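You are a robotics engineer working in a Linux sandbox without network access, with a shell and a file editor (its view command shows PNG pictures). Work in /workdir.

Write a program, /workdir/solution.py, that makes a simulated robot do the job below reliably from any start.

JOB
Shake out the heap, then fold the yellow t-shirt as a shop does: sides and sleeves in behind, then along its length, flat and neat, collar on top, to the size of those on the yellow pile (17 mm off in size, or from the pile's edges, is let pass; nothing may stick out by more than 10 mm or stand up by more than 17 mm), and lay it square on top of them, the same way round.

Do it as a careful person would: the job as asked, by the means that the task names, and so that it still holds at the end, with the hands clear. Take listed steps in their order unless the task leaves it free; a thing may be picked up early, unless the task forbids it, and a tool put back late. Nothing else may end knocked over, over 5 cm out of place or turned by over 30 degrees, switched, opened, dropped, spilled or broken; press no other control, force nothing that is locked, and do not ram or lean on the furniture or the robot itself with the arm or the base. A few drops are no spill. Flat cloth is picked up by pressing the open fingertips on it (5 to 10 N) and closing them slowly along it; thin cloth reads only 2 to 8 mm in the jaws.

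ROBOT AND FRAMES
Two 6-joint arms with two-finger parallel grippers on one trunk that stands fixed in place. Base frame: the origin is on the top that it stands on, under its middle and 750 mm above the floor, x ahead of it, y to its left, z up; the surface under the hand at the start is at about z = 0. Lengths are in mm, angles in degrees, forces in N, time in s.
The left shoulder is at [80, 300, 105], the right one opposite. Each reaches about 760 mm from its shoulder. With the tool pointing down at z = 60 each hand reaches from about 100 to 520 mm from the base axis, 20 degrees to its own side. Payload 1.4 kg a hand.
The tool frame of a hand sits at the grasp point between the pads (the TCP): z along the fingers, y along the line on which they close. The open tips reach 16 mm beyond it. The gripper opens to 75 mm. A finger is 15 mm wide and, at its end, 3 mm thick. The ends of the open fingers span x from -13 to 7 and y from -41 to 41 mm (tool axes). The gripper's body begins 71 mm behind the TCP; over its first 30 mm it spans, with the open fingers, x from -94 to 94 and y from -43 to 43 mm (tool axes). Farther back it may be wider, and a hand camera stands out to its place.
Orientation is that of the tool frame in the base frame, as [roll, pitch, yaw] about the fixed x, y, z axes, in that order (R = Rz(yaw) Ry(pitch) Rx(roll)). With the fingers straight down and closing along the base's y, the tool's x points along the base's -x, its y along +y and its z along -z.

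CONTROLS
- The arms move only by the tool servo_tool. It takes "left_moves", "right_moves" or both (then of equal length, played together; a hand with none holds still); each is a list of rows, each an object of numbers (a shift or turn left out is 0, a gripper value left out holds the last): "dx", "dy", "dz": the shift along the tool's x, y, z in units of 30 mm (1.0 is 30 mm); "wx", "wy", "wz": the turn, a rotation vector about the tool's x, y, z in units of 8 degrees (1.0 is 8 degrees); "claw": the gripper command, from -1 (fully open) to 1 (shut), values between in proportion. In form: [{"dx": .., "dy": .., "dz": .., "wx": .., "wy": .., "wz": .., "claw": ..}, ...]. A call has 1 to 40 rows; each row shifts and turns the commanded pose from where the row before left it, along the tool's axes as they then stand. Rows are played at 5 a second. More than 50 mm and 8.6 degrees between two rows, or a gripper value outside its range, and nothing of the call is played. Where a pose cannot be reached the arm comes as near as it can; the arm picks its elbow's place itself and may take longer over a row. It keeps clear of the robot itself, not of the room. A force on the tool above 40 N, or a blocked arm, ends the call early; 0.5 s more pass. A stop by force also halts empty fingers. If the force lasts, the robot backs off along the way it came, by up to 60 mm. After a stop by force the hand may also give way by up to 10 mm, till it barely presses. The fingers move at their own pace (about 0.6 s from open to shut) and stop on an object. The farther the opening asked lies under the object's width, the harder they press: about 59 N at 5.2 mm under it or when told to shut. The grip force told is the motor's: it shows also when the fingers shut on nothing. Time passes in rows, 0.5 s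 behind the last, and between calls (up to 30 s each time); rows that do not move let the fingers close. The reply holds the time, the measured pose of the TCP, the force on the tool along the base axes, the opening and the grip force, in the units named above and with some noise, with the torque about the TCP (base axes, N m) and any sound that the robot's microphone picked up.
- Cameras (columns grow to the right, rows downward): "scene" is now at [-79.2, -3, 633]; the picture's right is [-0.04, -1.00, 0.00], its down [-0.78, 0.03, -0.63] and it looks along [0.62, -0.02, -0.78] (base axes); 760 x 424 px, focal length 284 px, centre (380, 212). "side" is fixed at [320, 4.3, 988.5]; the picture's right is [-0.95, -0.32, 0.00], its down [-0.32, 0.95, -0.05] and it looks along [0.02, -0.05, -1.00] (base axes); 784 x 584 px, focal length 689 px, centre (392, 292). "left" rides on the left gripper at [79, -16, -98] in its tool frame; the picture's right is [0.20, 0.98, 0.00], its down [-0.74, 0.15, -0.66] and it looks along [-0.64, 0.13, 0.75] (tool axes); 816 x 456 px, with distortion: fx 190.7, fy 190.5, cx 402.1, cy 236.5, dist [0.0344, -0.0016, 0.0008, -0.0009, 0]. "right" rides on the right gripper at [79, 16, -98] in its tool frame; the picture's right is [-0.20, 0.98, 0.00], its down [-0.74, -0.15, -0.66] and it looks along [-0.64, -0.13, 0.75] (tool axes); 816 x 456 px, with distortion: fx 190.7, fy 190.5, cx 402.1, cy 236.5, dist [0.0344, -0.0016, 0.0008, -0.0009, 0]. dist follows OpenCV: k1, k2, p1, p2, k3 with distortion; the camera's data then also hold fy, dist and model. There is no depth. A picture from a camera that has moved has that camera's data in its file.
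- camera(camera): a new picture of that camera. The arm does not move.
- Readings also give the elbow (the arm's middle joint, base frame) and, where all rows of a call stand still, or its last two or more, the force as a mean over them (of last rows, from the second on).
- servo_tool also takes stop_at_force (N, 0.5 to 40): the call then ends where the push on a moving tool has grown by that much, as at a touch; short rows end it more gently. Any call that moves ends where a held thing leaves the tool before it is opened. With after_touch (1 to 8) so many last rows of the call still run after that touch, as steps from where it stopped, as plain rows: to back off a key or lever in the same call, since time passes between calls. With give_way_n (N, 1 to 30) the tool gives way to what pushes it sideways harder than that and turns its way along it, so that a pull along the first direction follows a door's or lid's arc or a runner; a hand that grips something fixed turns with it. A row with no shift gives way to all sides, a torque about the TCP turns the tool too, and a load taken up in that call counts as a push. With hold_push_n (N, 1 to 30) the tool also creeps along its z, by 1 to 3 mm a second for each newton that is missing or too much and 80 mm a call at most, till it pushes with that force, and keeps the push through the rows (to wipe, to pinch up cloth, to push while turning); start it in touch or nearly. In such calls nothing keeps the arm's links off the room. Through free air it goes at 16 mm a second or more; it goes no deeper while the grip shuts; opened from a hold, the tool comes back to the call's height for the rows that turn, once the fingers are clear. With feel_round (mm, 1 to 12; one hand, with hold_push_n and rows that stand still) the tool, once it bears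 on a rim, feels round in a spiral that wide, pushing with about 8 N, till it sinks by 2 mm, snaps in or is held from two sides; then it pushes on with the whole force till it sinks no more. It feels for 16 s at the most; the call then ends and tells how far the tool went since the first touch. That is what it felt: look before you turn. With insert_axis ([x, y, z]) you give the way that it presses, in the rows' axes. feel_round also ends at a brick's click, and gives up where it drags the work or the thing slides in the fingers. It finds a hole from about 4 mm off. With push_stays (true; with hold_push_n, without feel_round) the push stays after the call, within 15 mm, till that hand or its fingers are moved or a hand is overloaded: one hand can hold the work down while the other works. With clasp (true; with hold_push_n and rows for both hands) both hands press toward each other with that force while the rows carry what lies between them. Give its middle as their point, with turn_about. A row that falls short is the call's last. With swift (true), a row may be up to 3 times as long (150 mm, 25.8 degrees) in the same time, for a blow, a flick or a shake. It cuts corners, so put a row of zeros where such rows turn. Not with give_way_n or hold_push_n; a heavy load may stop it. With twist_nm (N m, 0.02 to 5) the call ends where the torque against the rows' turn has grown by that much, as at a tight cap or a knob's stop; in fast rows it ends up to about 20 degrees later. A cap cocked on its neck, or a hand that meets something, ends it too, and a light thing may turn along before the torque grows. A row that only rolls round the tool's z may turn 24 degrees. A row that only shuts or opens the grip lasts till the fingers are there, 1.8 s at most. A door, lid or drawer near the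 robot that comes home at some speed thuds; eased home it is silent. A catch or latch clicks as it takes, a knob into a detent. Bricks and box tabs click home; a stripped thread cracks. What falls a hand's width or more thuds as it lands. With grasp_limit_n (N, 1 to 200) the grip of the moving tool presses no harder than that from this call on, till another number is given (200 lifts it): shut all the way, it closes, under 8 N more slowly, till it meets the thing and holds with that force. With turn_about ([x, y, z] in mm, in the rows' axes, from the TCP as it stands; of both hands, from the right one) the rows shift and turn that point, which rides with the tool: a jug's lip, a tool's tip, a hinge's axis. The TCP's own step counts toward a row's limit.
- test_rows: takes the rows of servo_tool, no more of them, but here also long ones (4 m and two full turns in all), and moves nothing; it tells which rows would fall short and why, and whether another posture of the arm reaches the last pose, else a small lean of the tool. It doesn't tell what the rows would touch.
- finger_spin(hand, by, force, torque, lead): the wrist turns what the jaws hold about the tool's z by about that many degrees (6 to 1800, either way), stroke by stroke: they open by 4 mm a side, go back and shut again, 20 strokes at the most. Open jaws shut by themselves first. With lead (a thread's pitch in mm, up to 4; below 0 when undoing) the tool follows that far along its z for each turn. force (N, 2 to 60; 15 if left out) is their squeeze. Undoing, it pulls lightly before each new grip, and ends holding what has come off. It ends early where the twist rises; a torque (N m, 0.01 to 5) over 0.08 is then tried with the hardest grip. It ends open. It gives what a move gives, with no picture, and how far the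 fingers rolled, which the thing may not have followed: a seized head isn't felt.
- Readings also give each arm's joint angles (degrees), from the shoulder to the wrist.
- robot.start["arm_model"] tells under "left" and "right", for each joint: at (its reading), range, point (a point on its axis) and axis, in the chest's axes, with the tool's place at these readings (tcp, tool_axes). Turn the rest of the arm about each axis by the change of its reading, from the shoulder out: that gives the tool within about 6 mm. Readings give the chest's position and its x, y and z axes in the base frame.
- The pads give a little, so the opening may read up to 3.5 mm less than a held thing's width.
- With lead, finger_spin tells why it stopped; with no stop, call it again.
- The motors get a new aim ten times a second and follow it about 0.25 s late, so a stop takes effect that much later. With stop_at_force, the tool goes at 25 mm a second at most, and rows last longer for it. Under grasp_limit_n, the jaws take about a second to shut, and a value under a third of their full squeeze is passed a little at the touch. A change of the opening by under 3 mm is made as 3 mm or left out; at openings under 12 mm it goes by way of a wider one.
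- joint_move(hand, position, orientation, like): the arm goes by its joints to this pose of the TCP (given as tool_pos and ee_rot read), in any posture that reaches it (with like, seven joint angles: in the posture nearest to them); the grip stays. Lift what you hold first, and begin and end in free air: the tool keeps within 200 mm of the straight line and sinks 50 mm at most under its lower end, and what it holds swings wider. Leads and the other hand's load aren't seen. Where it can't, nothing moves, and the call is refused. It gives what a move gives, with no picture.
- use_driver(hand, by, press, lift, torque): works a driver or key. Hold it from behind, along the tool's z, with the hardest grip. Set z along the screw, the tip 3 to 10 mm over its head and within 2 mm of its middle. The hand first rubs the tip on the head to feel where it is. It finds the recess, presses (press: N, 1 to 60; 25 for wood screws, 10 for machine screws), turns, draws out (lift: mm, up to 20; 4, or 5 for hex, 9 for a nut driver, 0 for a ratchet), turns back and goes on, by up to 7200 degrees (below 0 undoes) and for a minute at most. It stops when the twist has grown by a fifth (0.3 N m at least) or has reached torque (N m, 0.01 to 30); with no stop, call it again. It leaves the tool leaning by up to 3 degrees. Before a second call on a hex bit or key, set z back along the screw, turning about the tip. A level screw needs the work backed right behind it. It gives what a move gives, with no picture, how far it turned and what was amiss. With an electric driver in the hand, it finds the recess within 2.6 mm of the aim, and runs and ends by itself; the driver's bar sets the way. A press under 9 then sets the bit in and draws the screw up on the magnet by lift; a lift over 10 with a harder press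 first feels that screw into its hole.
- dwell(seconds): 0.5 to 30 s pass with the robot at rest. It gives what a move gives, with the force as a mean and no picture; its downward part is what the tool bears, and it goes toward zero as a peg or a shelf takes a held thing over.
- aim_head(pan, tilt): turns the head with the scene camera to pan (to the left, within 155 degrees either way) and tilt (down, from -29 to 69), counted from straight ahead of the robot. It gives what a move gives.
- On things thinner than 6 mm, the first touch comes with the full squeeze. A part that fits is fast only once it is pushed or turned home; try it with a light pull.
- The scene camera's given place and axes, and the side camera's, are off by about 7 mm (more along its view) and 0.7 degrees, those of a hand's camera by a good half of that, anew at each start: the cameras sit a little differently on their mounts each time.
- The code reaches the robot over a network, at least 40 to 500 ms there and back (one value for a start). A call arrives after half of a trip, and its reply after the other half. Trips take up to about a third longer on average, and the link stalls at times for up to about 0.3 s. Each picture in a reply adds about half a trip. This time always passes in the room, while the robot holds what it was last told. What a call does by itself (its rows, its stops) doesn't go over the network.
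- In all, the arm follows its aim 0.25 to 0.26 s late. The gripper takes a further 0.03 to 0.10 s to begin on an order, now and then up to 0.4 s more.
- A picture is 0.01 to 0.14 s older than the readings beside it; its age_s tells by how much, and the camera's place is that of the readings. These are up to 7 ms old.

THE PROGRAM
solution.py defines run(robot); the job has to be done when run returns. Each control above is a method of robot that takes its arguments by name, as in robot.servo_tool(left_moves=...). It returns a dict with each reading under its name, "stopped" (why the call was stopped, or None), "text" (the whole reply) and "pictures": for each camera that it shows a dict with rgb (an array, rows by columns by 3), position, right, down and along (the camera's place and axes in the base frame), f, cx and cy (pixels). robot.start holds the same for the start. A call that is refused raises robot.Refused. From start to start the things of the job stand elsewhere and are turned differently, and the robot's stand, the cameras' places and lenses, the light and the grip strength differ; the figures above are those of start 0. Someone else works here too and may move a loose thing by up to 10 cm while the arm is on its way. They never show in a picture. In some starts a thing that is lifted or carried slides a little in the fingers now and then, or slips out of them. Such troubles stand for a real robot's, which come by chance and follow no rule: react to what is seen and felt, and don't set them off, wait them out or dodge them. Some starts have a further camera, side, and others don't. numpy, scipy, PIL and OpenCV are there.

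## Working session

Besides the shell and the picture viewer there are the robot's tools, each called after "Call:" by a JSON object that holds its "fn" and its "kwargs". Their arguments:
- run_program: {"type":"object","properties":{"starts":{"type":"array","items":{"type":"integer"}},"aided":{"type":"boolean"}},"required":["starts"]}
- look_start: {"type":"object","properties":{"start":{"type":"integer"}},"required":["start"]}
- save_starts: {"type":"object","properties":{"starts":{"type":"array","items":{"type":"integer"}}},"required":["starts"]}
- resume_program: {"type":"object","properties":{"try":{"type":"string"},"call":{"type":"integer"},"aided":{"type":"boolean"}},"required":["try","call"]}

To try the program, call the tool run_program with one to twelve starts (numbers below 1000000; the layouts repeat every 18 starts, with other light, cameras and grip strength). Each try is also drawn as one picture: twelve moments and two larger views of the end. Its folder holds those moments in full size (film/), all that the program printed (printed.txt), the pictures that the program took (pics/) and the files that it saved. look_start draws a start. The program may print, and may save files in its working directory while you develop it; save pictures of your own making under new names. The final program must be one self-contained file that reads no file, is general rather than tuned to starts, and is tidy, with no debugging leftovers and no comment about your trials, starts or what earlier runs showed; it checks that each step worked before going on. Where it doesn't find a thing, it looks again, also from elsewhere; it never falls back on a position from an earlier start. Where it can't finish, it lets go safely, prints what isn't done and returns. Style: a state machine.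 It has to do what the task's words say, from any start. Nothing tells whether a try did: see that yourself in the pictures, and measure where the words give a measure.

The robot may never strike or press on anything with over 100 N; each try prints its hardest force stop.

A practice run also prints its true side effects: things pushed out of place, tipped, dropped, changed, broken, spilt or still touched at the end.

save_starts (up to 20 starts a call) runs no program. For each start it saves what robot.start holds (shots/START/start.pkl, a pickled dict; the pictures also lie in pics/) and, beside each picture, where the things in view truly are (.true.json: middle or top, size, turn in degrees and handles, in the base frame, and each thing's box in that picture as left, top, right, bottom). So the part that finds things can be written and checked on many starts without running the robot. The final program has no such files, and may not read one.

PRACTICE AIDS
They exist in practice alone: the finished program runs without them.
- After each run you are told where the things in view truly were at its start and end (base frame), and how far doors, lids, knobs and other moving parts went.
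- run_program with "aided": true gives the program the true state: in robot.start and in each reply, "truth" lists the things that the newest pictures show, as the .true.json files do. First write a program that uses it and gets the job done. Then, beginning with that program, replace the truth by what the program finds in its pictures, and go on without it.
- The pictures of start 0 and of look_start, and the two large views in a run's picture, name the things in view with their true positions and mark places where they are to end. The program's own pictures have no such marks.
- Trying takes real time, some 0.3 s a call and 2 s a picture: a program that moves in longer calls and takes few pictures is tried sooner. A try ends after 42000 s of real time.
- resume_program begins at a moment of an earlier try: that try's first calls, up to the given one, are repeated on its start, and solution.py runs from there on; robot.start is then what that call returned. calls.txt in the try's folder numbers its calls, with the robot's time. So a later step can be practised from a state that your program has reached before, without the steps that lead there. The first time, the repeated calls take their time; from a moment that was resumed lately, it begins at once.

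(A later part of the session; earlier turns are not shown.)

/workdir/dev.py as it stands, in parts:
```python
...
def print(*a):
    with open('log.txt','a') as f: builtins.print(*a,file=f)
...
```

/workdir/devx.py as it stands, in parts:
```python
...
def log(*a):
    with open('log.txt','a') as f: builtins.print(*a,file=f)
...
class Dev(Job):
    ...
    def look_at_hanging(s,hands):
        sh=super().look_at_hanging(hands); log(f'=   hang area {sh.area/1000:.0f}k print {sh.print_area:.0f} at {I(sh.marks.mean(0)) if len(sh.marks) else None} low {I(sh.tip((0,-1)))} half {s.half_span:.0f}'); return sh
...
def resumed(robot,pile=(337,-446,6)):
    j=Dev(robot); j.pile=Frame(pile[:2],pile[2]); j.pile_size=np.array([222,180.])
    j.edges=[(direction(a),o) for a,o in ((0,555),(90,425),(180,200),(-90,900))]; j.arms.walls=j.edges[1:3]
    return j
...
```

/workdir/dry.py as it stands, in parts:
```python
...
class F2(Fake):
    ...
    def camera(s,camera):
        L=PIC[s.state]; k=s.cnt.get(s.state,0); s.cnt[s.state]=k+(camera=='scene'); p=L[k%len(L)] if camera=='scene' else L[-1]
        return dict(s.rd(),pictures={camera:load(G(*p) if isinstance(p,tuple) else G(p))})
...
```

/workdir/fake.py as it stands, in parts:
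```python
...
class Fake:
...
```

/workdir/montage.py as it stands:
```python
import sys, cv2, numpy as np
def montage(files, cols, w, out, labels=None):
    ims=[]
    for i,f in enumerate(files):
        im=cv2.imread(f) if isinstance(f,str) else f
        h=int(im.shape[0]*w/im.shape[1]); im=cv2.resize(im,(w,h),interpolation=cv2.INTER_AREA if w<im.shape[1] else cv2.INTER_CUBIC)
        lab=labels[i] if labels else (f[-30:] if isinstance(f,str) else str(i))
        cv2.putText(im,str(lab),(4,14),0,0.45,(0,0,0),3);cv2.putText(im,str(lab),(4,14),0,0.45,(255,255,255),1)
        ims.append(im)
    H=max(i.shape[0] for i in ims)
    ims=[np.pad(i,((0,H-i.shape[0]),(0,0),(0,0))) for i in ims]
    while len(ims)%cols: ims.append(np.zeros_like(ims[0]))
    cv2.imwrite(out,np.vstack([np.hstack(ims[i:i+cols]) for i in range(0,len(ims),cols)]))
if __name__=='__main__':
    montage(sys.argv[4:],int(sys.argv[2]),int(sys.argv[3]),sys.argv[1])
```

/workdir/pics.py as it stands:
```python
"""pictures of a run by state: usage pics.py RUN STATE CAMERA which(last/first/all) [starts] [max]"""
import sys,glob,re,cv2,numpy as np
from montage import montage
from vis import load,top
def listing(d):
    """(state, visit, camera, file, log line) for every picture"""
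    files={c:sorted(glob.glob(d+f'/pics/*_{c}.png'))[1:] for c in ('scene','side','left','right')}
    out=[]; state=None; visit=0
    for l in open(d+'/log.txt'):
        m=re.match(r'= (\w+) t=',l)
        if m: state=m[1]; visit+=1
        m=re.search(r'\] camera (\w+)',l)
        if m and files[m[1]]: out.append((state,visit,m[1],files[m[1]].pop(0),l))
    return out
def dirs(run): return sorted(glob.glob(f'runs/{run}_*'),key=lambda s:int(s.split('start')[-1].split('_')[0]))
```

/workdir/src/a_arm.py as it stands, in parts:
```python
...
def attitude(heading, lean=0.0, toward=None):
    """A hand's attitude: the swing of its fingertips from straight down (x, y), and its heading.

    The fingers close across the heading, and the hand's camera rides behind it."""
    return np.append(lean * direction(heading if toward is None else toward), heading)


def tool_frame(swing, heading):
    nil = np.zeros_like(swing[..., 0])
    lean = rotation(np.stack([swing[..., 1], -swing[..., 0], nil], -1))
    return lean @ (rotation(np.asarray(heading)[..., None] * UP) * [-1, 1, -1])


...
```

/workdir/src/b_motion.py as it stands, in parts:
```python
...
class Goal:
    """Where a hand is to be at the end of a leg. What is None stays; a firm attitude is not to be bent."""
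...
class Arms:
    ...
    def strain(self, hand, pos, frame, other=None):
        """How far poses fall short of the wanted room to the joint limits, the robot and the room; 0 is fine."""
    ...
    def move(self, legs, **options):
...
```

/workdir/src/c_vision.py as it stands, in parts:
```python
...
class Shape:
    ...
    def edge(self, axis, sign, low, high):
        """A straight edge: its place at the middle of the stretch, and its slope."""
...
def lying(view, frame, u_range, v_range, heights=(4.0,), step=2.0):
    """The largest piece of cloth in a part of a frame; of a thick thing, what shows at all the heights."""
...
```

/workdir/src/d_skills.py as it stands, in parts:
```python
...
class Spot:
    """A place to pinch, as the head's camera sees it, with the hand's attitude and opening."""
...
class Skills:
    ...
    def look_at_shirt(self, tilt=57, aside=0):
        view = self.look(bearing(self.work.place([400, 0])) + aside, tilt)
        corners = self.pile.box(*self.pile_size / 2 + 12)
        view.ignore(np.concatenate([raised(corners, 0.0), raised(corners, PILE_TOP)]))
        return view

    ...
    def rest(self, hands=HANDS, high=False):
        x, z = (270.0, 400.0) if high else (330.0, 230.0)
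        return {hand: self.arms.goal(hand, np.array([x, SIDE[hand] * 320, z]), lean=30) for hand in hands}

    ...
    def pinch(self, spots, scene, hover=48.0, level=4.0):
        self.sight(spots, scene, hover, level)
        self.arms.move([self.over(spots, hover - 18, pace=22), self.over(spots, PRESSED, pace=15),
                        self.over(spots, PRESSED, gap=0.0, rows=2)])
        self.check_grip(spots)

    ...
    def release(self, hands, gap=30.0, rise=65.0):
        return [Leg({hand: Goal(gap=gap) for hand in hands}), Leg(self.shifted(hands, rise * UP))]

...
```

```bash
cd /workdir && cat runs/026_start26/log.txt | cut -c1-260; ls runs/026_start26/pics | tail -30
```

```text
 #1 [1s t=104.1] aim_head  
 #2 [1s t=] camera scene  [[116,-143,13],[120,156,12],[435,201,22],[465,-198,8]] n[540,9,2] open 0.92 top 35.0
shirt [120, 1] -0.6365935759634865 153.83333333333331 433.0
 #3 [3s t=106.3]    | l7 [213,156,51] e[1,-1,3] a[0,0,-1] F[2,0,1] g30.4/0 | r7 [211,-148,51] e[3,5,3] a[0,0,-1] F[2,1,1] g19.8/0
 #4 [3s t=] camera left 
    match left [212, 158] offset [-2, 4]
 #5 [4s t=] camera right 
    match right [208, -153] offset [-2, 0]
 #6 [37s t=113.5]    | l5 [213,152,18] e[2,-10,17] a[0,0,-1] F[-1,-1,14] g0.0/42 | r5 [209,-144,19] e[2,9,18] a[0,0,-1] F[-1,-1,15] g0.0/2
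= miss 10 the fingers hold nothing
 #7 [43s t=114.7]    | l3 [209,128,57] e[-2,0,1] a[0,0,-1] F[-2,3,-1] g0.0/42 | r3 [208,-117,58] e[1,1,2] a[0,0,-1] F[-1,-3,-1] g0.0/0
 #8 [44s t=] camera left 
 #9 [45s t=] camera right 
 #10 [49s t=116.8]    | l5 [212,172,75] e[2,0,-1] a[0,0,-1] F[-1,0,-2] g19.8/0 | r5 [206,-162,77] e[-1,1,1] a[0,0,-1] F[0,-1,-1] g19.8/0
 #11 [50s t=118.3]    | l4 [313,155,49] e[3,-2,1] a[0,0,-1] F[1,-1,0] g30.1/0 | r4 [310,-150,50] e[3,3,2] a[0,0,-1] F[0,0,1] g19.8/0
 #12 [51s t=] camera left 
    match left [312, 153] offset [-6, 4]
 #13 [52s t=] camera right 
    match right [308, -152] offset [-3, 0]
 #14 [96s t=125.5]    | l5 [309,150,17] e[3,-7,16] a[0,0,-1] F[0,0,11] g1.9/56 | r5 [308,-146,18] e[2,7,17] a[0,0,-1] F[0,-1,9] g2.2/16
 #15 [104s t=126.7]    | l3 [306,120,58] e[0,-2,2] a[0,0,-1] F[-2,2,0] g1.9/56 | r3 [306,-118,60] e[1,-1,4] a[0,0,-1] F[1,0,0] g2.2/16
 #16 [106s t=] camera left 
 #17 [107s t=] camera right 
 #18 [116s t=128.9]    | l5 [306,165,75] e[0,-2,-1] a[0,0,-1] F[0,1,-2] g19.8/0 | r5 [305,-162,77] e[-1,1,1] a[0,0,-1] F[0,-1,-2] g20.2/0
 #19 [117s t=130.5]    | l5 [332,322,228] e[2,2,-2] a[30,2,4] F[2,0,2] g19.8/0 | r5 [330,-320,231] e[0,0,1] a[30,-2,-4] F[1,1,-1] g20.2/0
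 #20 [117s t=] camera scene  [[115,-142,11],[120,163,10],[414,205,11],[423,-207,8]] n[535,8,2] open 0.92 top 31.0
 #21 [118s t=] camera side  [[115,-142,11],[120,163,10],[414,205,11],[423,-207,8]] n[535,8,2] open 0.92 top 31.0
 #22 [120s t=133.3]    | l9 [142,157,49] e[1,0,1] a[0,0,0] F[-1,0,2] g25.9/0 | r9 [139,-145,50] e[1,1,2] a[0,0,0] F[0,0,1] g26.2/0
 #23 [121s t=] camera left 
    match left [147, 152] offset [-14, 6]
 #24 [122s t=] camera right 
    match right [141, -146] offset [-10, 0]
 #25 [157s t=140.4]    | l5 [135,150,20] e[2,-8,19] a[0,0,0] F[2,2,20] g4.5/8 | r5 [133,-134,20] e[3,12,18] a[0,0,0] F[1,-2,16] g3.8/10
 #26 [179s t=144.2]    | l15 [399,137,490] e[-1,-1,0] a[70,-33,-25] F[-2,0,-7] g1.6/56 | r15 [399,-140,488] e[-1,-2,-2] a[70,33,25] F[-1,-2,-7] g2.2/56
 #27 [184s t=145.1]    | l1 [402,152,490] e[2,-2,0] a[70,-33,-25] F[3,-2,4] g1.6/56 | r1 [401,-154,486] e[1,0,-4] a[70,33,25] F[-2,0,-5] g2.2/56
 #28 [188s t=145.9]    | l1 [400,165,490] e[0,-5,0] a[70,-33,-25] F[1,-2,2] g1.6/56 | r1 [400,-166,487] e[0,4,-3] a[70,33,25] F[1,3,4] g2.2/56
 #29 [192s t=146.8]    | l1 [399,174,490] e[-1,-12,0] a[70,-33,-25] F[-2,-4,-5] g1.6/56 | r1 [398,-174,487] e[-2,12,-3] a[70,33,25] F[0,3,0] g2.2/56
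 #30 [202s t=148.6]    | l4 [393,175,499] e[-7,-11,9] a[70,-33,-25] F[-1,-3,-4] g1.6/56 | r4 [395,-177,496] e[-5,9,6] a[70,33,25] F[-2,3,-5] g2.2/56
 #31 [207s t=149.8] aim_head  
 #32 [208s t=] camera scene  [[390,-164,478],[396,172,476],[426,140,162],[389,-180,215]] n[428,-76,117] open 0.12 top 519.0
=   hang area 98k print 5526 at [-52, 282] low [57, 146] half 174
 #33 [210s t=] camera side  [[390,-164,478],[396,172,476],[426,140,162],[388,-179,215]] n[428,-76,117] open 0.12 top 519.0
 #34 [219s t=152.0]    | l6 [369,173,480] e[-1,-3,0] a[50,-62,-55] F[2,-1,6] g1.6/56 | r6 [368,-174,479] e[-2,2,-1] a[50,62,55] F[0,2,2] g2.2/56
 #35 [227s t=153.7]    | l4 [366,172,484] e[-4,-4,4] a[50,-62,-55] F[2,-1,4] g1.6/56 | r4 [369,-176,483] e[-1,0,3] a[50,62,55] F[-1,1,-5] g2.2/56
 #36 [228s t=] camera scene  [[361,-169,466],[373,168,464],[412,137,149],[372,-183,203]] n[397,-80,106] open 0.13 top 509.0
=   hang area 92k print 5724 at [-56, 254] low [69, 146] half 174
 #37 [230s t=] camera side  [[361,-169,466],[373,168,464],[410,141,148],[368,-180,203]] n[382,-79,105] open 0.12 top 509.0
075_right.json
075_right.png
079_left.json
079_left.png
080_right.json
080_right.png
083_left.json
083_left.png
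084_right.json
084_right.png
088_left.json
088_left.png
089_right.json
089_right.png
092_scene.json
092_scene.png
093_side.json
093_side.png
095_left.json
095_left.png
096_right.json
096_right.png
106_scene.json
106_scene.png
107_side.json
107_side.png
110_scene.json
110_scene.png
111_side.json
111_side.png
```

```bash
cd /workdir && rm -f v/a.png && python3 -c "
from montage import montage
d='runs/026_start26/pics/'
montage([d+f for f in ['092_scene.png','093_side.png','088_left.png','089_right.png','106_scene.png','110_scene.png']],2,760,'v/a.png')"
```

```text
(no output)
```

View /workdir/v/a.png

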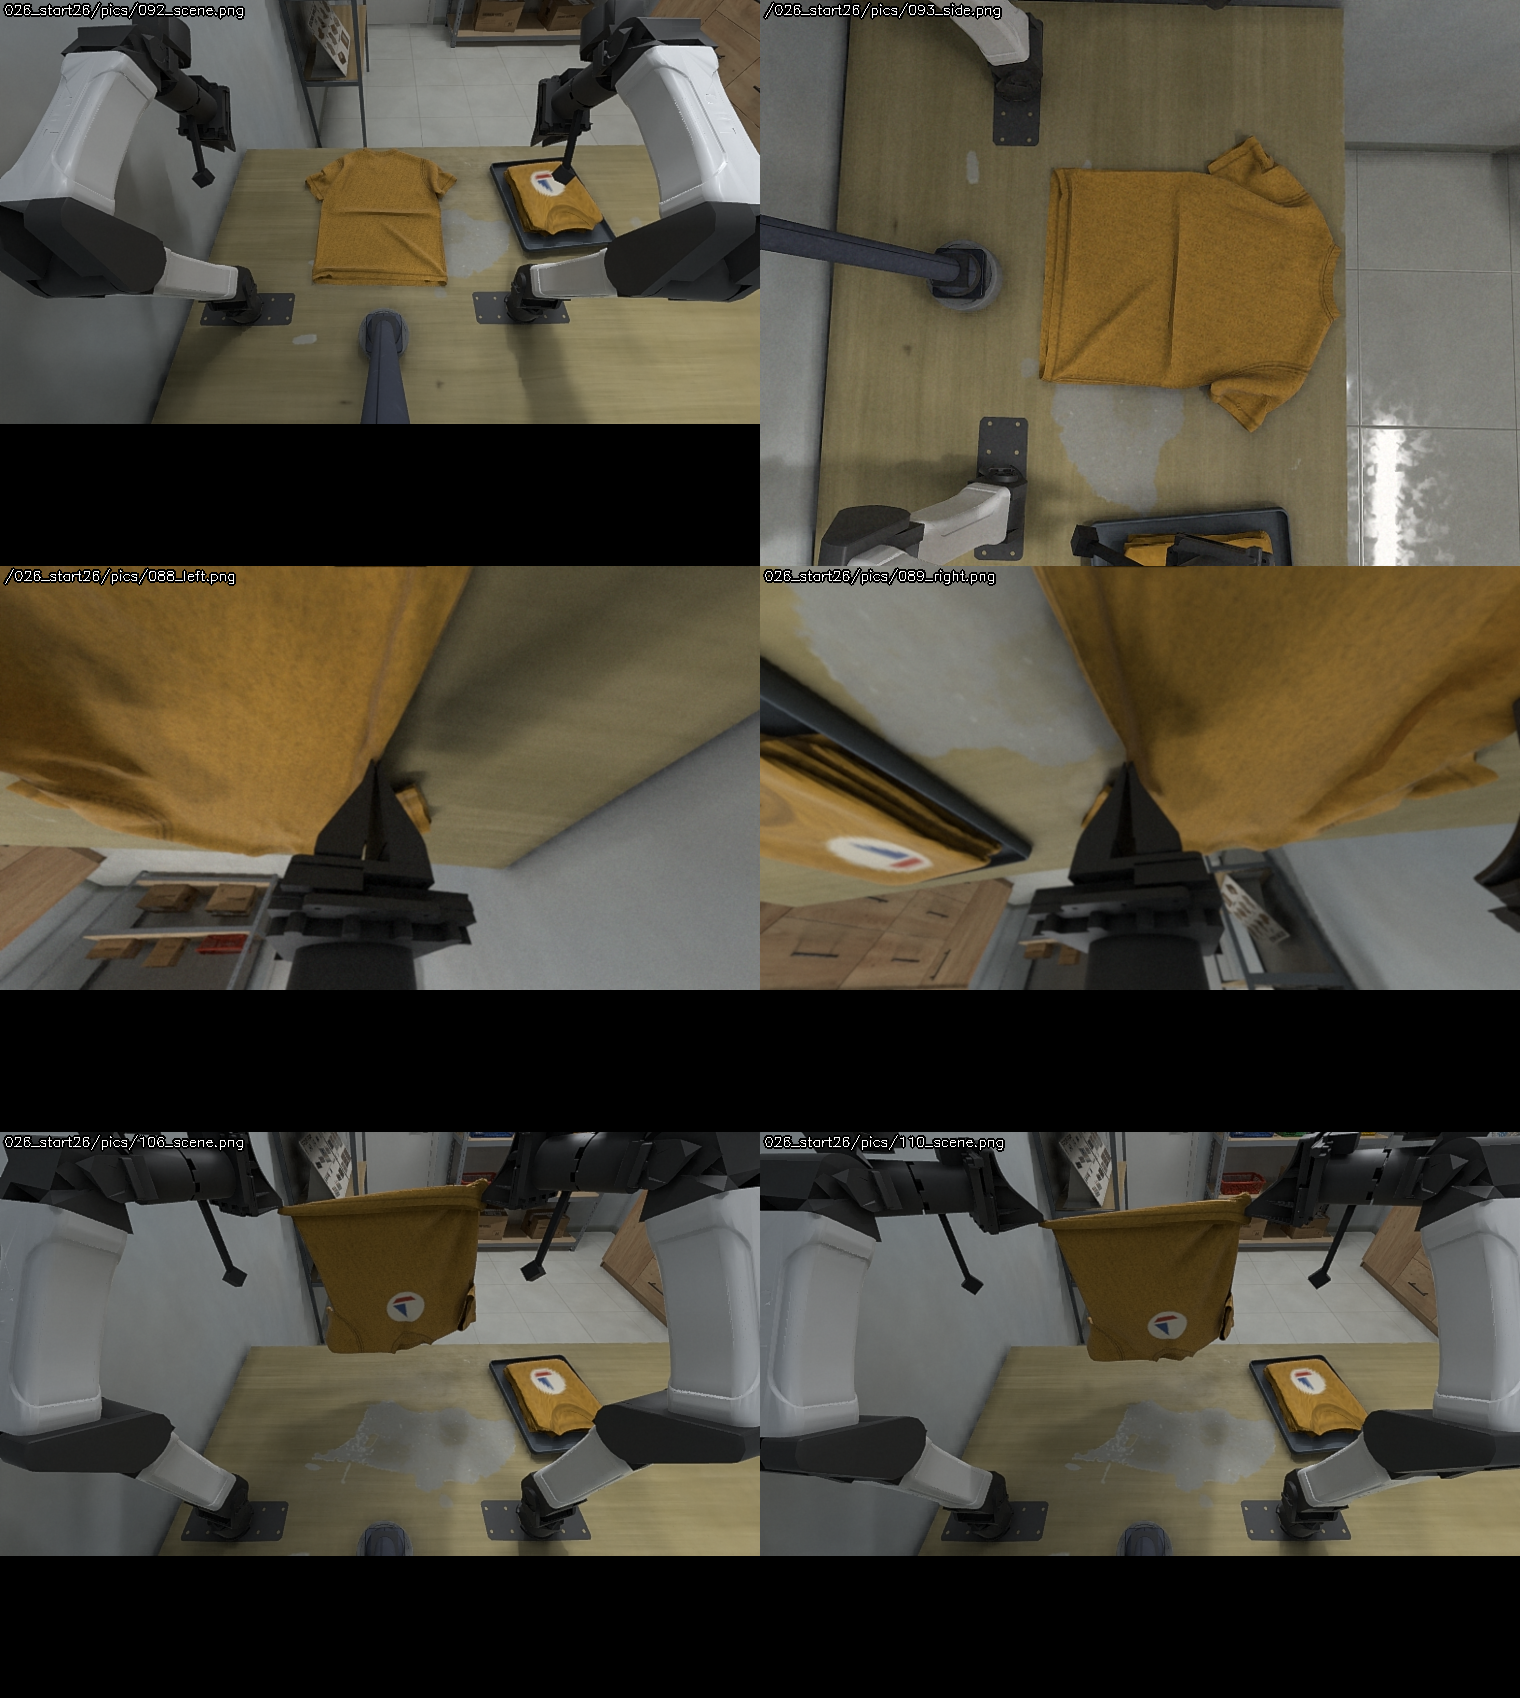

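```bash
cd /workdir && rm -f v/a.png && python3 -c "
from pics import *
ims=[];lab=[]
for n in (76,80,84):
    d=f'runs/025_start{n}'
    L=listing(d)
    sel=[l for l in L if l[2]=='scene' and l[0] in ('take_cuffs','take_hem','check_spread')]
    print(n,[(l[0],l[1]) for l in sel])
    for l in sel[1:5]:
        im=cv2.imread(l[3])[60:330,200:560]; ims.append(im); lab.append(f'{n} {l[0]} {l[1]}')
montage(ims,4,450,'v/a.png',lab)"
```

```text
76 [('take_cuffs', 8), ('take_cuffs', 8), ('take_hem', 9), ('take_hem', 9), ('check_spread', 10), ('take_hem', 11), ('take_hem', 11), ('check_spread', 12), ('take_hem', 13), ('take_hem', 13)]
80 [('take_cuffs', 7), ('take_cuffs', 7), ('take_hem', 8), ('take_hem', 8), ('check_spread', 9)]
84 [('take_cuffs', 8), ('take_cuffs', 8), ('take_hem', 9), ('take_hem', 9), ('check_spread', 10), ('take_hem', 11), ('take_hem', 11)]
```

View /workdir/v/a.png

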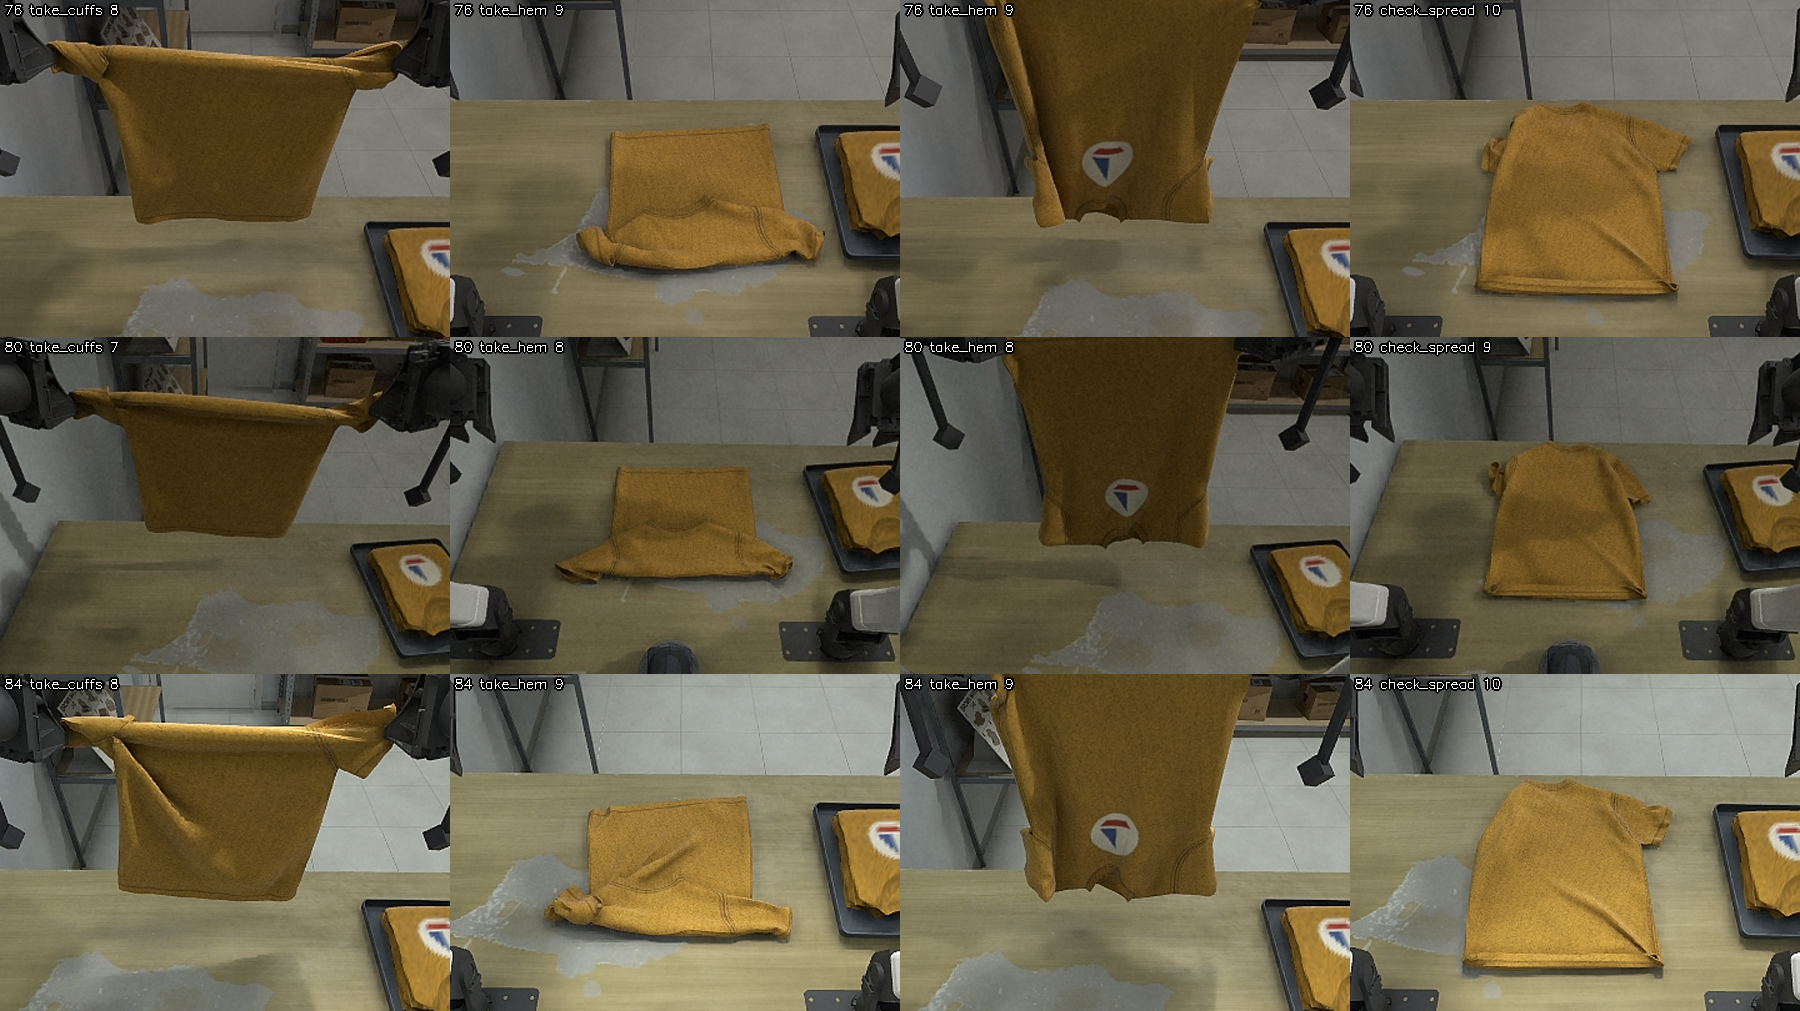

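```bash
cd /workdir && rm -f v/a.png && ls runs/017_start26/pics/*side.png runs/019_start26/pics/*side.png runs/021_start26/pics/*side.png runs/020_start26/pics/*side.png; tail -5 runs/021_start26/log.txt | cut -c1-250; python3 -c "
from pics import *
ims=[];lab=[]
fs=sorted(glob.glob('runs/017_start26/pics/*side.png'))[-4:]+sorted(glob.glob('runs/021_start26/pics/*side.png'))[-2:]
for f in fs:
    ims.append(cv2.imread(f)[60:584,180:704]); lab.append(f[5:])
montage(ims,3,560,'v/a.png',lab)"
```

```text
runs/017_start26/pics/076_side.png
runs/017_start26/pics/094_side.png
runs/017_start26/pics/100_side.png
runs/019_start26/pics/111_side.png
runs/020_start26/pics/110_side.png
runs/021_start26/pics/130_side.png
#11 [37s c0.0+0.0 t=] camera left  [[305, -60, 4], [294, 56, 1], [370, -17, 29], [389, 7, 5]] n[261, -3, 2] open 0.3 top 40.0
#12 [38s c0.0+0.0 t=204.8] servo_tool   | l2 [478, 2, 132] e[3, 2, 2] a[21, -12, 0] F[-7, 5, -4] g39.4/0
#13 [38s c0.0+0.0 t=] camera left  [[305, -60, 4], [294, 56, 1], [370, -17, 29], [389, 7, 5]] n[261, -3, 2] open 0.3 top 40.0
#14 [39s c0.0+0.0 t=207.3] servo_tool   | l9 [332, 332, 233] e[2, 2, 3] a[30, 3, 6] F[1, 1, 0] g39.4/0 | r9 [330, -330, 230] e[0, 0, 0] a[30, -3, -6] F[-2, 0, -2] g74.9/0
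#15 [40s c0.0+0.0 t=] camera side  [[305, -60, 4], [294, 56, 1], [370, -17, 29], [389, 7, 5]] n[261, -3, 2] open 0.3 top 40.0
```

View /workdir/v/a.png

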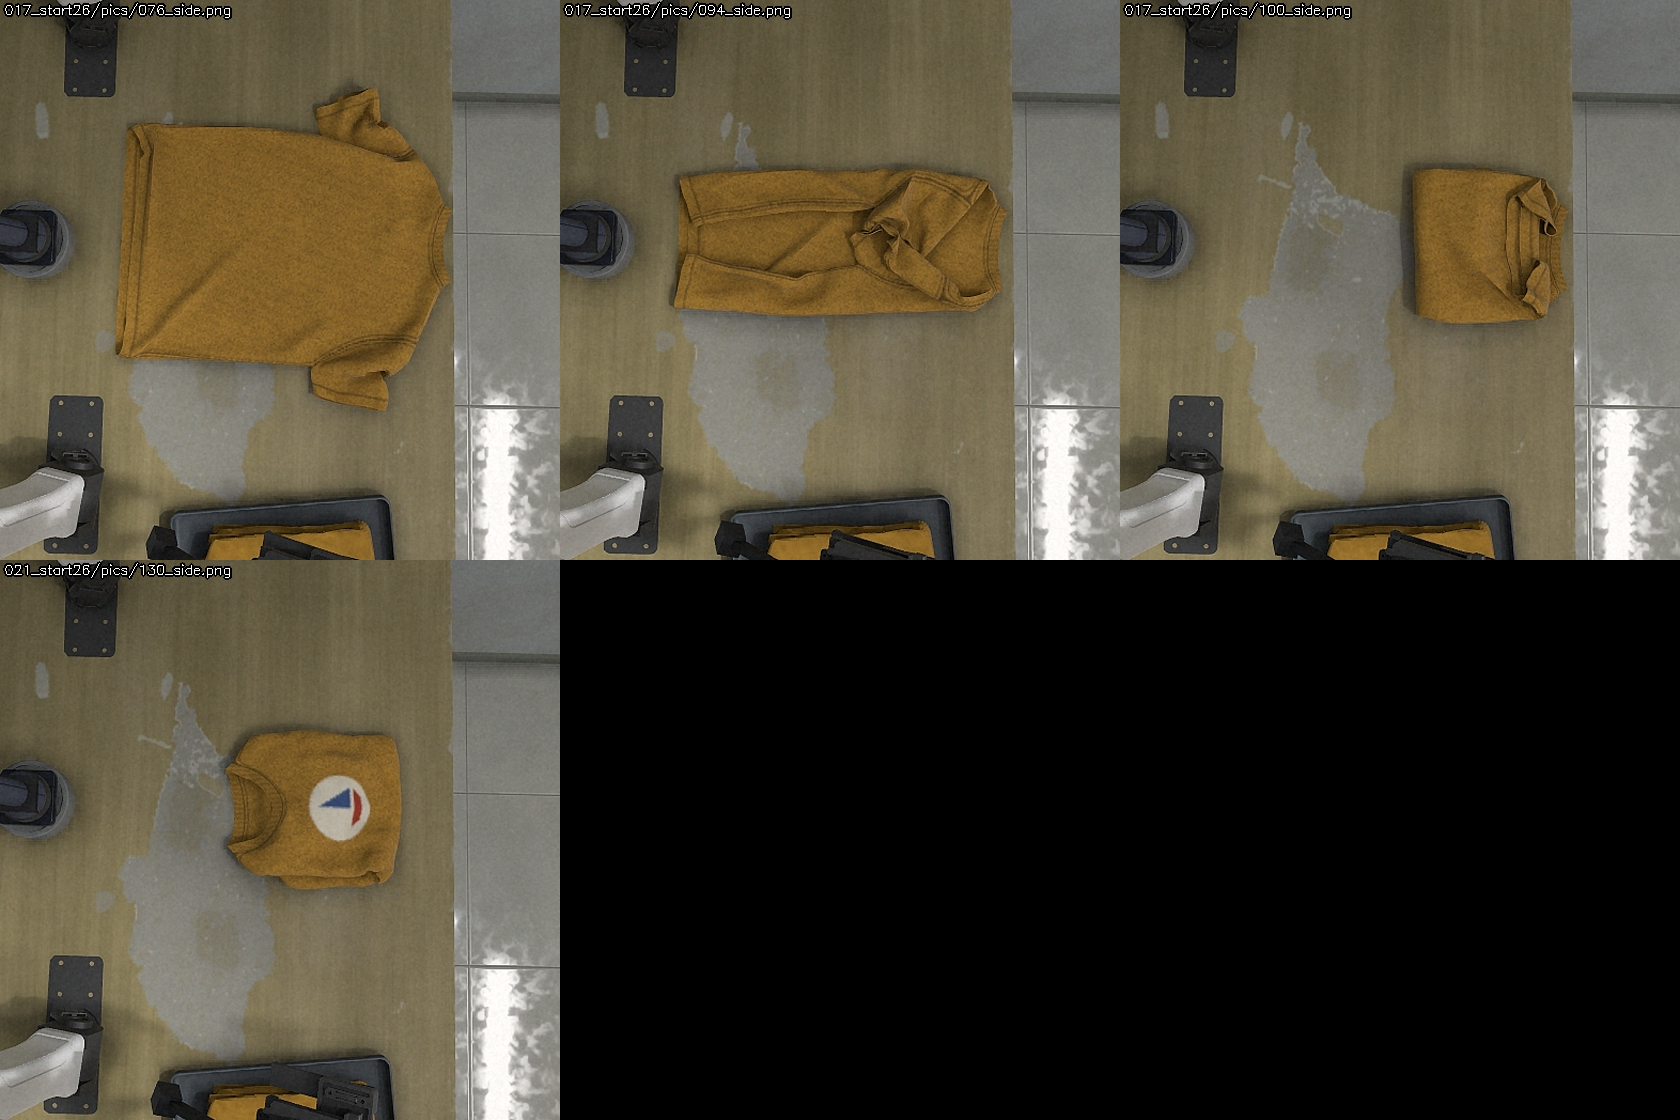

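```bash
cd /workdir && cat fake.py && cat > /tmp/t2.py <<'E'
import sys; sys.path.insert(0,'/workdir')
exec(open('/workdir/devx.py').read())
from fake import Fake
j=resumed(Fake((396,297,113),(398,-297,119),75)); a=j.arms
for p in [(110,145,25),(125,145,25),(140,145,25),(160,148,40),(200,150,70),(260,150,140),(330,150,230),(400,150,300),(500,150,400),(500,150,460),(400,150,490),(450,150,490),(520,150,20),(480,150,20)]:
    s=''
    for lean in range(-20,101,10):
        att=attitude(-90,lean,0); st=a.strain('left',np.array(p,float),tool_frame(att[:2],att[2])); s+=f' {st:4.1f}' if st else '   . '
    print(p,s)
print('lean      ',list(range(-20,101,10)))
E
python3 /tmp/t2.py; cat runs/012_start26/calls.txt | sed -n 30,45p | cut -c1-200
```

```text
"""dry run of solution.py: kinematics only"""
import sys,numpy as np
from scipy.spatial.transform import Rotation as R_
class Fake:
    class Refused(Exception): pass
    def __init__(s,l=(232,203,85),r=(230,-202,85),gap=4,truth=None):
        s.p={'left':np.array(l,float),'right':np.array(r,float)}; s.R={h:R_.from_euler('xyz',[180,0,180],degrees=True).as_matrix() for h in s.p}; s.g={h:gap for h in s.p}; s.t=0; s.truth=truth; s.start=s.rd()
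    def rd(s):
        d=dict(t=round(s.t,1),stopped=None,text='',pictures={},truth=s.truth)
        for h in s.p: d.update({h+'_tool_pos':s.p[h].tolist(),h+'_ee_rot':R_.from_matrix(s.R[h]).as_euler('xyz',degrees=True).tolist(),h+'_finger_gap':round(s.g[h],1),h+'_grip_force':0,h+'_wrist_force':[0,0,0]})
        return d
    def servo_tool(s,**k):
        for h in s.p:
            for row in k.get(h+'_moves',[]):
                d=np.array([row[x] for x in('dx','dy','dz')])*30; w=np.array([row[x] for x in('wx','wy','wz')])*8
                m=3 if k.get('swift') else 1
                assert np.linalg.norm(d)<=50*m and np.linalg.norm(w)<=8.6*m,(d,w)
                s.p[h]=s.p[h]+s.R[h]@d; s.R[h]=s.R[h]@R_.from_rotvec(w,degrees=True).as_matrix(); s.g[h]=max(4,(1-row['claw'])*37.5)
        s.t+=0.5+0.2*max(len(k.get(h+'_moves',[])) for h in s.p); return s.rd()
    def __getattr__(s,n): return lambda **k: s.rd()
if __name__=='__main__':
    import os; os.makedirs('/tmp/f_start0',exist_ok=True); os.chdir('/tmp/f_start0'); open('log.txt','w')
    ns={}; exec(open('/workdir/solution.py').read(),ns)
    try: ns['run'](Fake(*eval(sys.argv[1]) if len(sys.argv)>1 else ()))
    finally: print(open('log.txt').read())
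(110, 145, 25)   0.5  0.7  1.2  1.6  1.8  1.8  2.3  2.5  2.6  2.6  3.5  5.3 24.8
(125, 145, 25)    .   0.2  0.9  1.4  1.8  2.0  1.9  2.5  2.3  3.1  3.5  5.3 24.8
(140, 145, 25)    .    .   0.4  1.0  1.6  1.9  2.0  2.5  3.0  3.1  3.4  5.3 24.7
(160, 148, 40)    .    .    .   0.2  0.9  1.5  2.0  2.1  2.8  2.8  3.6  4.5 24.2
(200, 150, 70)    .    .    .    .    .   0.2  0.4  1.1  1.5  1.9  2.4  4.5 21.5
(260, 150, 140)   1.9  0.8   .    .    .    .   0.6  1.2  1.5  1.5  1.3  0.9 11.0
(330, 150, 230)   7.9  5.1  3.3  1.6  0.1   .    .    .   0.8  1.7  2.1  1.2  0.3
(400, 150, 300)   8.1  7.2  6.4  5.5  4.7  1.1   .    .    .    .   0.0   .    . 
(500, 150, 400)  17.6 16.2 14.6 12.7 10.5  8.1  5.6  2.8   .    .    .    .    . 
(500, 150, 460)  20.7 19.4 17.9 16.1 14.0 11.7  9.2  6.5  3.6  0.6   .    .    . 
(400, 150, 490)  18.1 17.3 16.1 14.6 12.9 10.9  8.7  6.2  3.5  0.6   .    .    . 
(450, 150, 490)  20.1 19.1 17.8 16.1 14.2 12.1  9.7  7.1  4.3  1.3   .    .    . 
(520, 150, 20)   5.1  3.0  0.1   .    .    .    .   0.6  1.3  2.1  2.8  3.4  5.5
(480, 150, 20)   4.2  1.3   .    .    .    .    .   0.6  1.3  2.1  2.8  3.4  5.5
lean       [-20, -10, 0, 10, 20, 30, 40, 50, 60, 70, 80, 90, 100]
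30 58.9 s servo_tool
31 60.1 s aim_head
32 60.2 s camera
33 61.7 s servo_tool
34 61.8 s camera
35 65.6 s servo_tool
36 66.9 s aim_head
37 69.9 s servo_tool
38 70.0 s camera
39 70.1 s camera
```

```bash
cd /workdir && cat > /tmp/t2.py <<'E'
import sys; sys.path.insert(0,'/workdir')
exec(open('/workdir/devx.py').read())
from fake import Fake
j=resumed(Fake((396,297,113),(398,-297,119),75)); a=j.arms
for p in [(120,145,25),(140,145,25)]:
  for hd in (-110,-90,-70,-50):
    print(p,hd,' cols swing x -20..40; rows swing y')
    for sy in (30,20,10,0,-10):
        s=''
        for sx in range(-20,41,10):
            st=a.strain('left',np.array(p,float),tool_frame(np.array([sx,sy],float),hd)); s+=f' {st:4.1f}' if st else '   . '
        print(f'{sy:4d}',s)
E
python3 /tmp/t2.py
```

```text
(120, 145, 25) -110  cols swing x -20..40; rows swing y
  30   0.5  0.3  0.4  0.8  2.2  3.9  5.3
  20   0.3  0.3  0.6  1.0  1.6  3.4  5.0
  10   0.2  0.4  0.8  1.2  1.5  2.1  3.4
   0   0.3  0.7  1.0  1.4  1.7  1.9  2.3
 -10   0.6  0.9  1.7  2.1  2.1  2.6  2.9
(120, 145, 25) -90  cols swing x -20..40; rows swing y
  30   0.7  0.3  0.2  0.3  1.3  2.9  4.5
  20   0.3  0.2  0.2  0.3  0.7  2.5  4.3
  10   0.2  0.2  0.1  0.4  0.6  1.4  3.0
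   0   0.1  0.4  1.0  1.5  1.8  1.9  1.9
 -10   0.6  1.4  2.0  2.5  2.8  2.8  2.6
(120, 145, 25) -70  cols swing x -20..40; rows swing y
  30   0.6  0.3  0.2  0.3  0.6  2.0  3.7
  20   0.2  0.2  0.1  0.1  0.0  1.5  3.3
  10   0.2  0.1  0.1  0.0  0.1  0.5  2.2
   0   0.1  0.5  0.9  1.1  1.1  0.9  1.1
 -10   1.1  1.7  2.1  2.2  2.3  1.7  1.4
(120, 145, 25) -50  cols swing x -20..40; rows swing y
  30   0.5  0.3  0.2  0.1  0.0  1.2  3.1
  20   0.2  0.2  0.1  0.1   .   0.6  2.4
  10   0.2  0.1  0.1   .    .    .   1.3
   0   0.1  0.0   .    .   0.1  0.0  0.6
 -10   0.4  0.8  0.8  2.0  2.8  2.6  1.5
(140, 145, 25) -110  cols swing x -20..40; rows swing y
  30   0.5  0.2  0.2  0.6  1.1  2.7  4.2
  20    .    .   0.4  0.8  1.2  2.4  4.3
  10    .   0.1  0.6  1.0  1.3  1.6  3.2
   0    .   0.4  0.8  1.2  1.5  1.7  1.9
 -10   0.2  0.6  1.2  1.9  1.9  2.0  2.5
(140, 145, 25) -90  cols swing x -20..40; rows swing y
  30   0.7  0.2   .   0.3  0.8  1.7  3.3
  20    .    .    .   0.1  0.4  1.4  3.3
  10    .    .    .   0.2  0.5  0.8  2.4
   0    .    .   0.4  1.0  1.6  1.9  2.0
 -10    .   0.5  1.2  1.9  2.4  2.7  2.8
(140, 145, 25) -70  cols swing x -20..40; rows swing y
  30   0.6   .   0.1  0.3  0.6  0.9  2.5
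  20    .    .    .    .    .   0.4  2.3
  10    .    .    .    .   0.2  0.3  1.4
   0    .   0.1  0.6  1.1  1.3  1.2  1.1
 -10   0.4  1.1  1.7  2.1  2.1  2.0  1.9
(140, 145, 25) -50  cols swing x -20..40; rows swing y
  30   0.5  0.3  0.1  0.0   .    .   1.8
  20    .    .    .    .    .    .   1.4
  10    .    .    .    .    .    .   0.7
   0    .    .    .    .    .   0.6  1.3
 -10   0.0  0.6  0.9  1.4  2.5  2.8  2.1
```

```bash
cd /workdir && cat > solution.py <<'E'
exec(open('/workdir/devx.py').read())
def both(u,half,z,sx,sy,hd,**k): return Leg({h:Goal(np.array([u,SIDE[h]*half,z],float),np.array([sx,SIDE[h]*sy,SIDE[h]*hd],float)) for h in HANDS},**k)
@guarded
def run(robot):
    j=resumed(robot); a=j.arms; r=j.r
    for cyc,(b,extra,shake) in enumerate(((18,3,True),(16,10,True),(16,3,False))):
        sc=j.look_at_shirt(); sh=lying(sc,j.work,(60,580),(-290,290)); sp={}
        for h in HANDS:
            s=SIDE[h]; hem=sh.edge(0,-1,-55,55)[0]; v=sh.edge(1,s,hem+15,hem+45)[0]; u=sh.edge(0,-1,*sorted([v-35*s,v-8*s]))[0]
            sp[h]=Spot((u+b-15,v-s*8),np.array([0,12*s,-90*s],float),30.)
        j.pinch(sp,sc); half=(a.tcp('left')[1]-a.tcp('right')[1])/2+extra; log('= half',half)
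        a.move([both(160,half-6,80,0,10,-85),both(330,half-4,240,40,0,-90),both(420,half,490,82,0,-90)])
        if shake: j.shake(HANDS)
        j.look_at_hanging(HANDS); r.camera(camera='side')
        a.move([both(500,half,460,80,0,-90),both(500,half,410,70,0,-90),both(200,half,70,25,8,-85),both(135,half-2,22,18,14,-72,pace=25)])
        r.camera(camera='scene')
        a.move(j.release(HANDS,24,70)+[Leg(j.rest())]); r.camera(camera='side')
E

```

```text
(no output)
```

Call:
{"fn": "resume_program", "kwargs": {"try": "014_start26", "call": 56, "aided": true}}

```text
start 26: the program ran to its end; ended at 104 s after 2 calls; force stops 0; side effects: none; picture: runs/027_start26/film.png
truly, at the start (base frame, mm): yellow t-shirt middle [366.0, -66.0, 33.0], its own corners (two of the hem, then the upper outer ends) [[378.0, -44.0, 1.0], [378.0, -96.0, 2.0], [414.0, -143.0, 1.0], [309.0, -27.0, 1.0]], the middle of its top edge [373.0, -91.0, 69.0], 18% lying open; folded yellow t-shirt middle [338.0, -446.0, 35.0], turned 96.0 degrees; folded yellow t-shirt middle [334.0, -445.0, 14.0], turned 95.0 degrees; stock tray middle [337.0, -443.0, 11.0], turned 96.0 degrees
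truly, at the end (base frame, mm): yellow t-shirt middle [339.0, 5.0, 5.0], its own corners (two of the hem, then the upper outer ends) [[116.0, -143.0, 13.0], [120.0, 156.0, 12.0], [435.0, 201.0, 22.0], [465.0, -198.0, 8.0]], the middle of its top edge [540.0, 9.0, 2.0], 92% lying open; folded yellow t-shirt middle [338.0, -446.0, 35.0], turned 96.0 degrees; folded yellow t-shirt middle [334.0, -445.0, 14.0], turned 95.0 degrees; stock tray middle [337.0, -443.0, 11.0], turned 96.0 degrees
```

```bash
cd /workdir && cat runs/027_start26/log.txt | cut -c1-260
```

```text
 #1 [1s t=104.1] aim_head  
 #2 [1s t=] camera scene  [[116,-143,13],[120,156,12],[435,201,22],[465,-198,8]] n[540,9,2] open 0.92 top 35.0
= CRASH Traceback (most recent call last):
  File "<string>", line 70, in g
  File "solution.py", line 11, in run
    j.pinch(sp,sc); half=(a.tcp('left')[1]-a.tcp('right')[1])/2+extra; log('= half',half)
    ~~~~~~~^^^^^^^
  File "/workdir/src/d_skills.py", line 97, in pinch
    self.sight(spots, scene, hover, level)
    ~~~~~~~~~~^^^^^^^^^^^^^^^^^^^^^^^^^^^^
  File "/workdir/src/d_skills.py", line 91, in sight
    self.arms.move([Leg({hand: Goal(at(spot.xy + self.offset[hand], hover + 45), spot.att, spot.gap)
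    ~~~~~~~~~~~~~~^^^^^^^^^^^^^^^^^^^^^^^^^^^^^^^^^^^^^^^^^^^^^^^^^^^^^^^^^^^^^^^^^^^^^^^^^^^^^^^^^^
                         for hand, spot in spots.items()}), self.over(spots, hover)])
                         ^^^^^^^^^^^^^^^^^^^^^^^^^^^^^^^^^^^^^^^^^^^^^^^^^^^^^^^^^^^^
  File "/workdir/src/b_motion.py", line 160, in move
    raise Trouble("no clear way for the arm")
<run_path>.Trouble: no clear way for the arm
```

```bash
cd /workdir && cat > /tmp/t2.py <<'E'
import sys; sys.path.insert(0,'/workdir')
exec(open('/workdir/devx.py').read())
from fake import Fake
j=resumed(Fake((396,297,113),(398,-297,119),75)); a=j.arms
for hd in (-90,-70,-50):
  print('heading',hd,' cols swing x -20..40; rows swing y; blocks z=15,48,90')
  for sy in (30,20,10,0,-10):
        s=''
        for z in (15,48,90):
          for sx in range(-20,41,10):
            st=a.strain('left',np.array((122,148,z),float),tool_frame(np.array([sx,sy],float),hd)); s+=f' {st:4.1f}' if st else '   . '
          s+=' |'
        print(f'{sy:4d}',s)
E
python3 /tmp/t2.py
```

```text
heading -90  cols swing x -20..40; rows swing y; blocks z=15,48,90
  30   1.3  0.8  0.4  0.8  1.4  3.1  4.5 |  0.0   .    .    .   0.5  2.2  4.0 |  1.3  0.9  0.7  0.5  0.5  0.5  2.0 |
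  20   0.4  0.3  0.3  0.6  1.0  2.8  4.7 |   .    .    .    .   0.2  1.3  3.0 |  0.6  0.2   .    .    .    .   1.6 |
  10   0.3  0.3  0.5  0.7  1.0  1.8  3.4 |   .    .    .    .   0.2  0.5  2.1 |   .    .    .    .   0.0  0.2  1.5 |
   0   0.3  0.6  1.3  1.8  2.1  2.1  2.0 |   .    .   0.4  1.0  1.4  1.7  1.8 |   .    .    .   0.4  0.5  0.2  0.9 |
 -10   0.7  1.5  2.2  2.7  3.0  3.0  2.8 |  0.2  0.9  1.7  2.5  2.6  2.8  2.8 |   .   0.7  2.0  2.8  3.0  2.4  1.9 |
heading -70  cols swing x -20..40; rows swing y; blocks z=15,48,90
  30   1.2  0.5  0.6  0.9  1.1  2.2  3.8 |   .    .    .    .    .   1.3  3.0 |  1.3  0.9  0.7  0.5  0.5  0.7  1.1 |
  20   0.5  0.3  0.2  0.2  0.1  1.8  3.7 |   .    .    .    .    .   0.4  2.1 |  0.5  0.2   .    .    .    .   0.7 |
  10   0.3  0.2  0.2  0.3  0.3  0.8  2.6 |   .    .    .    .    .    .   1.2 |   .    .    .    .    .    .   0.5 |
   0   0.3  0.8  1.2  1.4  1.3  1.1  1.2 |   .    .   0.4  0.8  1.0  1.0  0.9 |   .    .    .   0.4  0.7  0.5  0.3 |
 -10   1.4  1.9  2.3  2.4  2.2  1.9  1.9 |  0.6  1.2  1.6  2.4  2.9  2.5  1.6 |  0.0  0.3  1.6  2.7  3.2  2.9  1.9 |
heading -50  cols swing x -20..40; rows swing y; blocks z=15,48,90
  30   1.1  0.8  0.7  0.6  0.5  1.4  3.2 |   .    .    .    .    .   0.4  2.2 |  1.2  0.9  0.7  0.6  0.6  0.8  1.1 |
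  20   0.3  0.3  0.2  0.2  0.1  0.9  2.8 |   .    .    .    .    .    .   1.3 |  0.5  0.2   .    .    .    .   0.3 |
  10   0.3  0.2  0.2  0.1  0.1  0.0  1.6 |   .    .    .    .    .    .   0.3 |   .    .    .    .    .    .    .  |
   0   0.2  0.2  0.1  0.1  0.0  0.5  1.1 |   .    .    .   0.2  0.7  0.5   .  |   .    .    .   0.6  1.2  1.1  0.4 |
 -10   0.8  1.1  1.1  1.9  2.7  2.6  1.6 |   .   0.3  1.1  2.5  3.3  3.3  2.3 |   .    .   1.5  2.7  3.6  3.6  2.8 |
```

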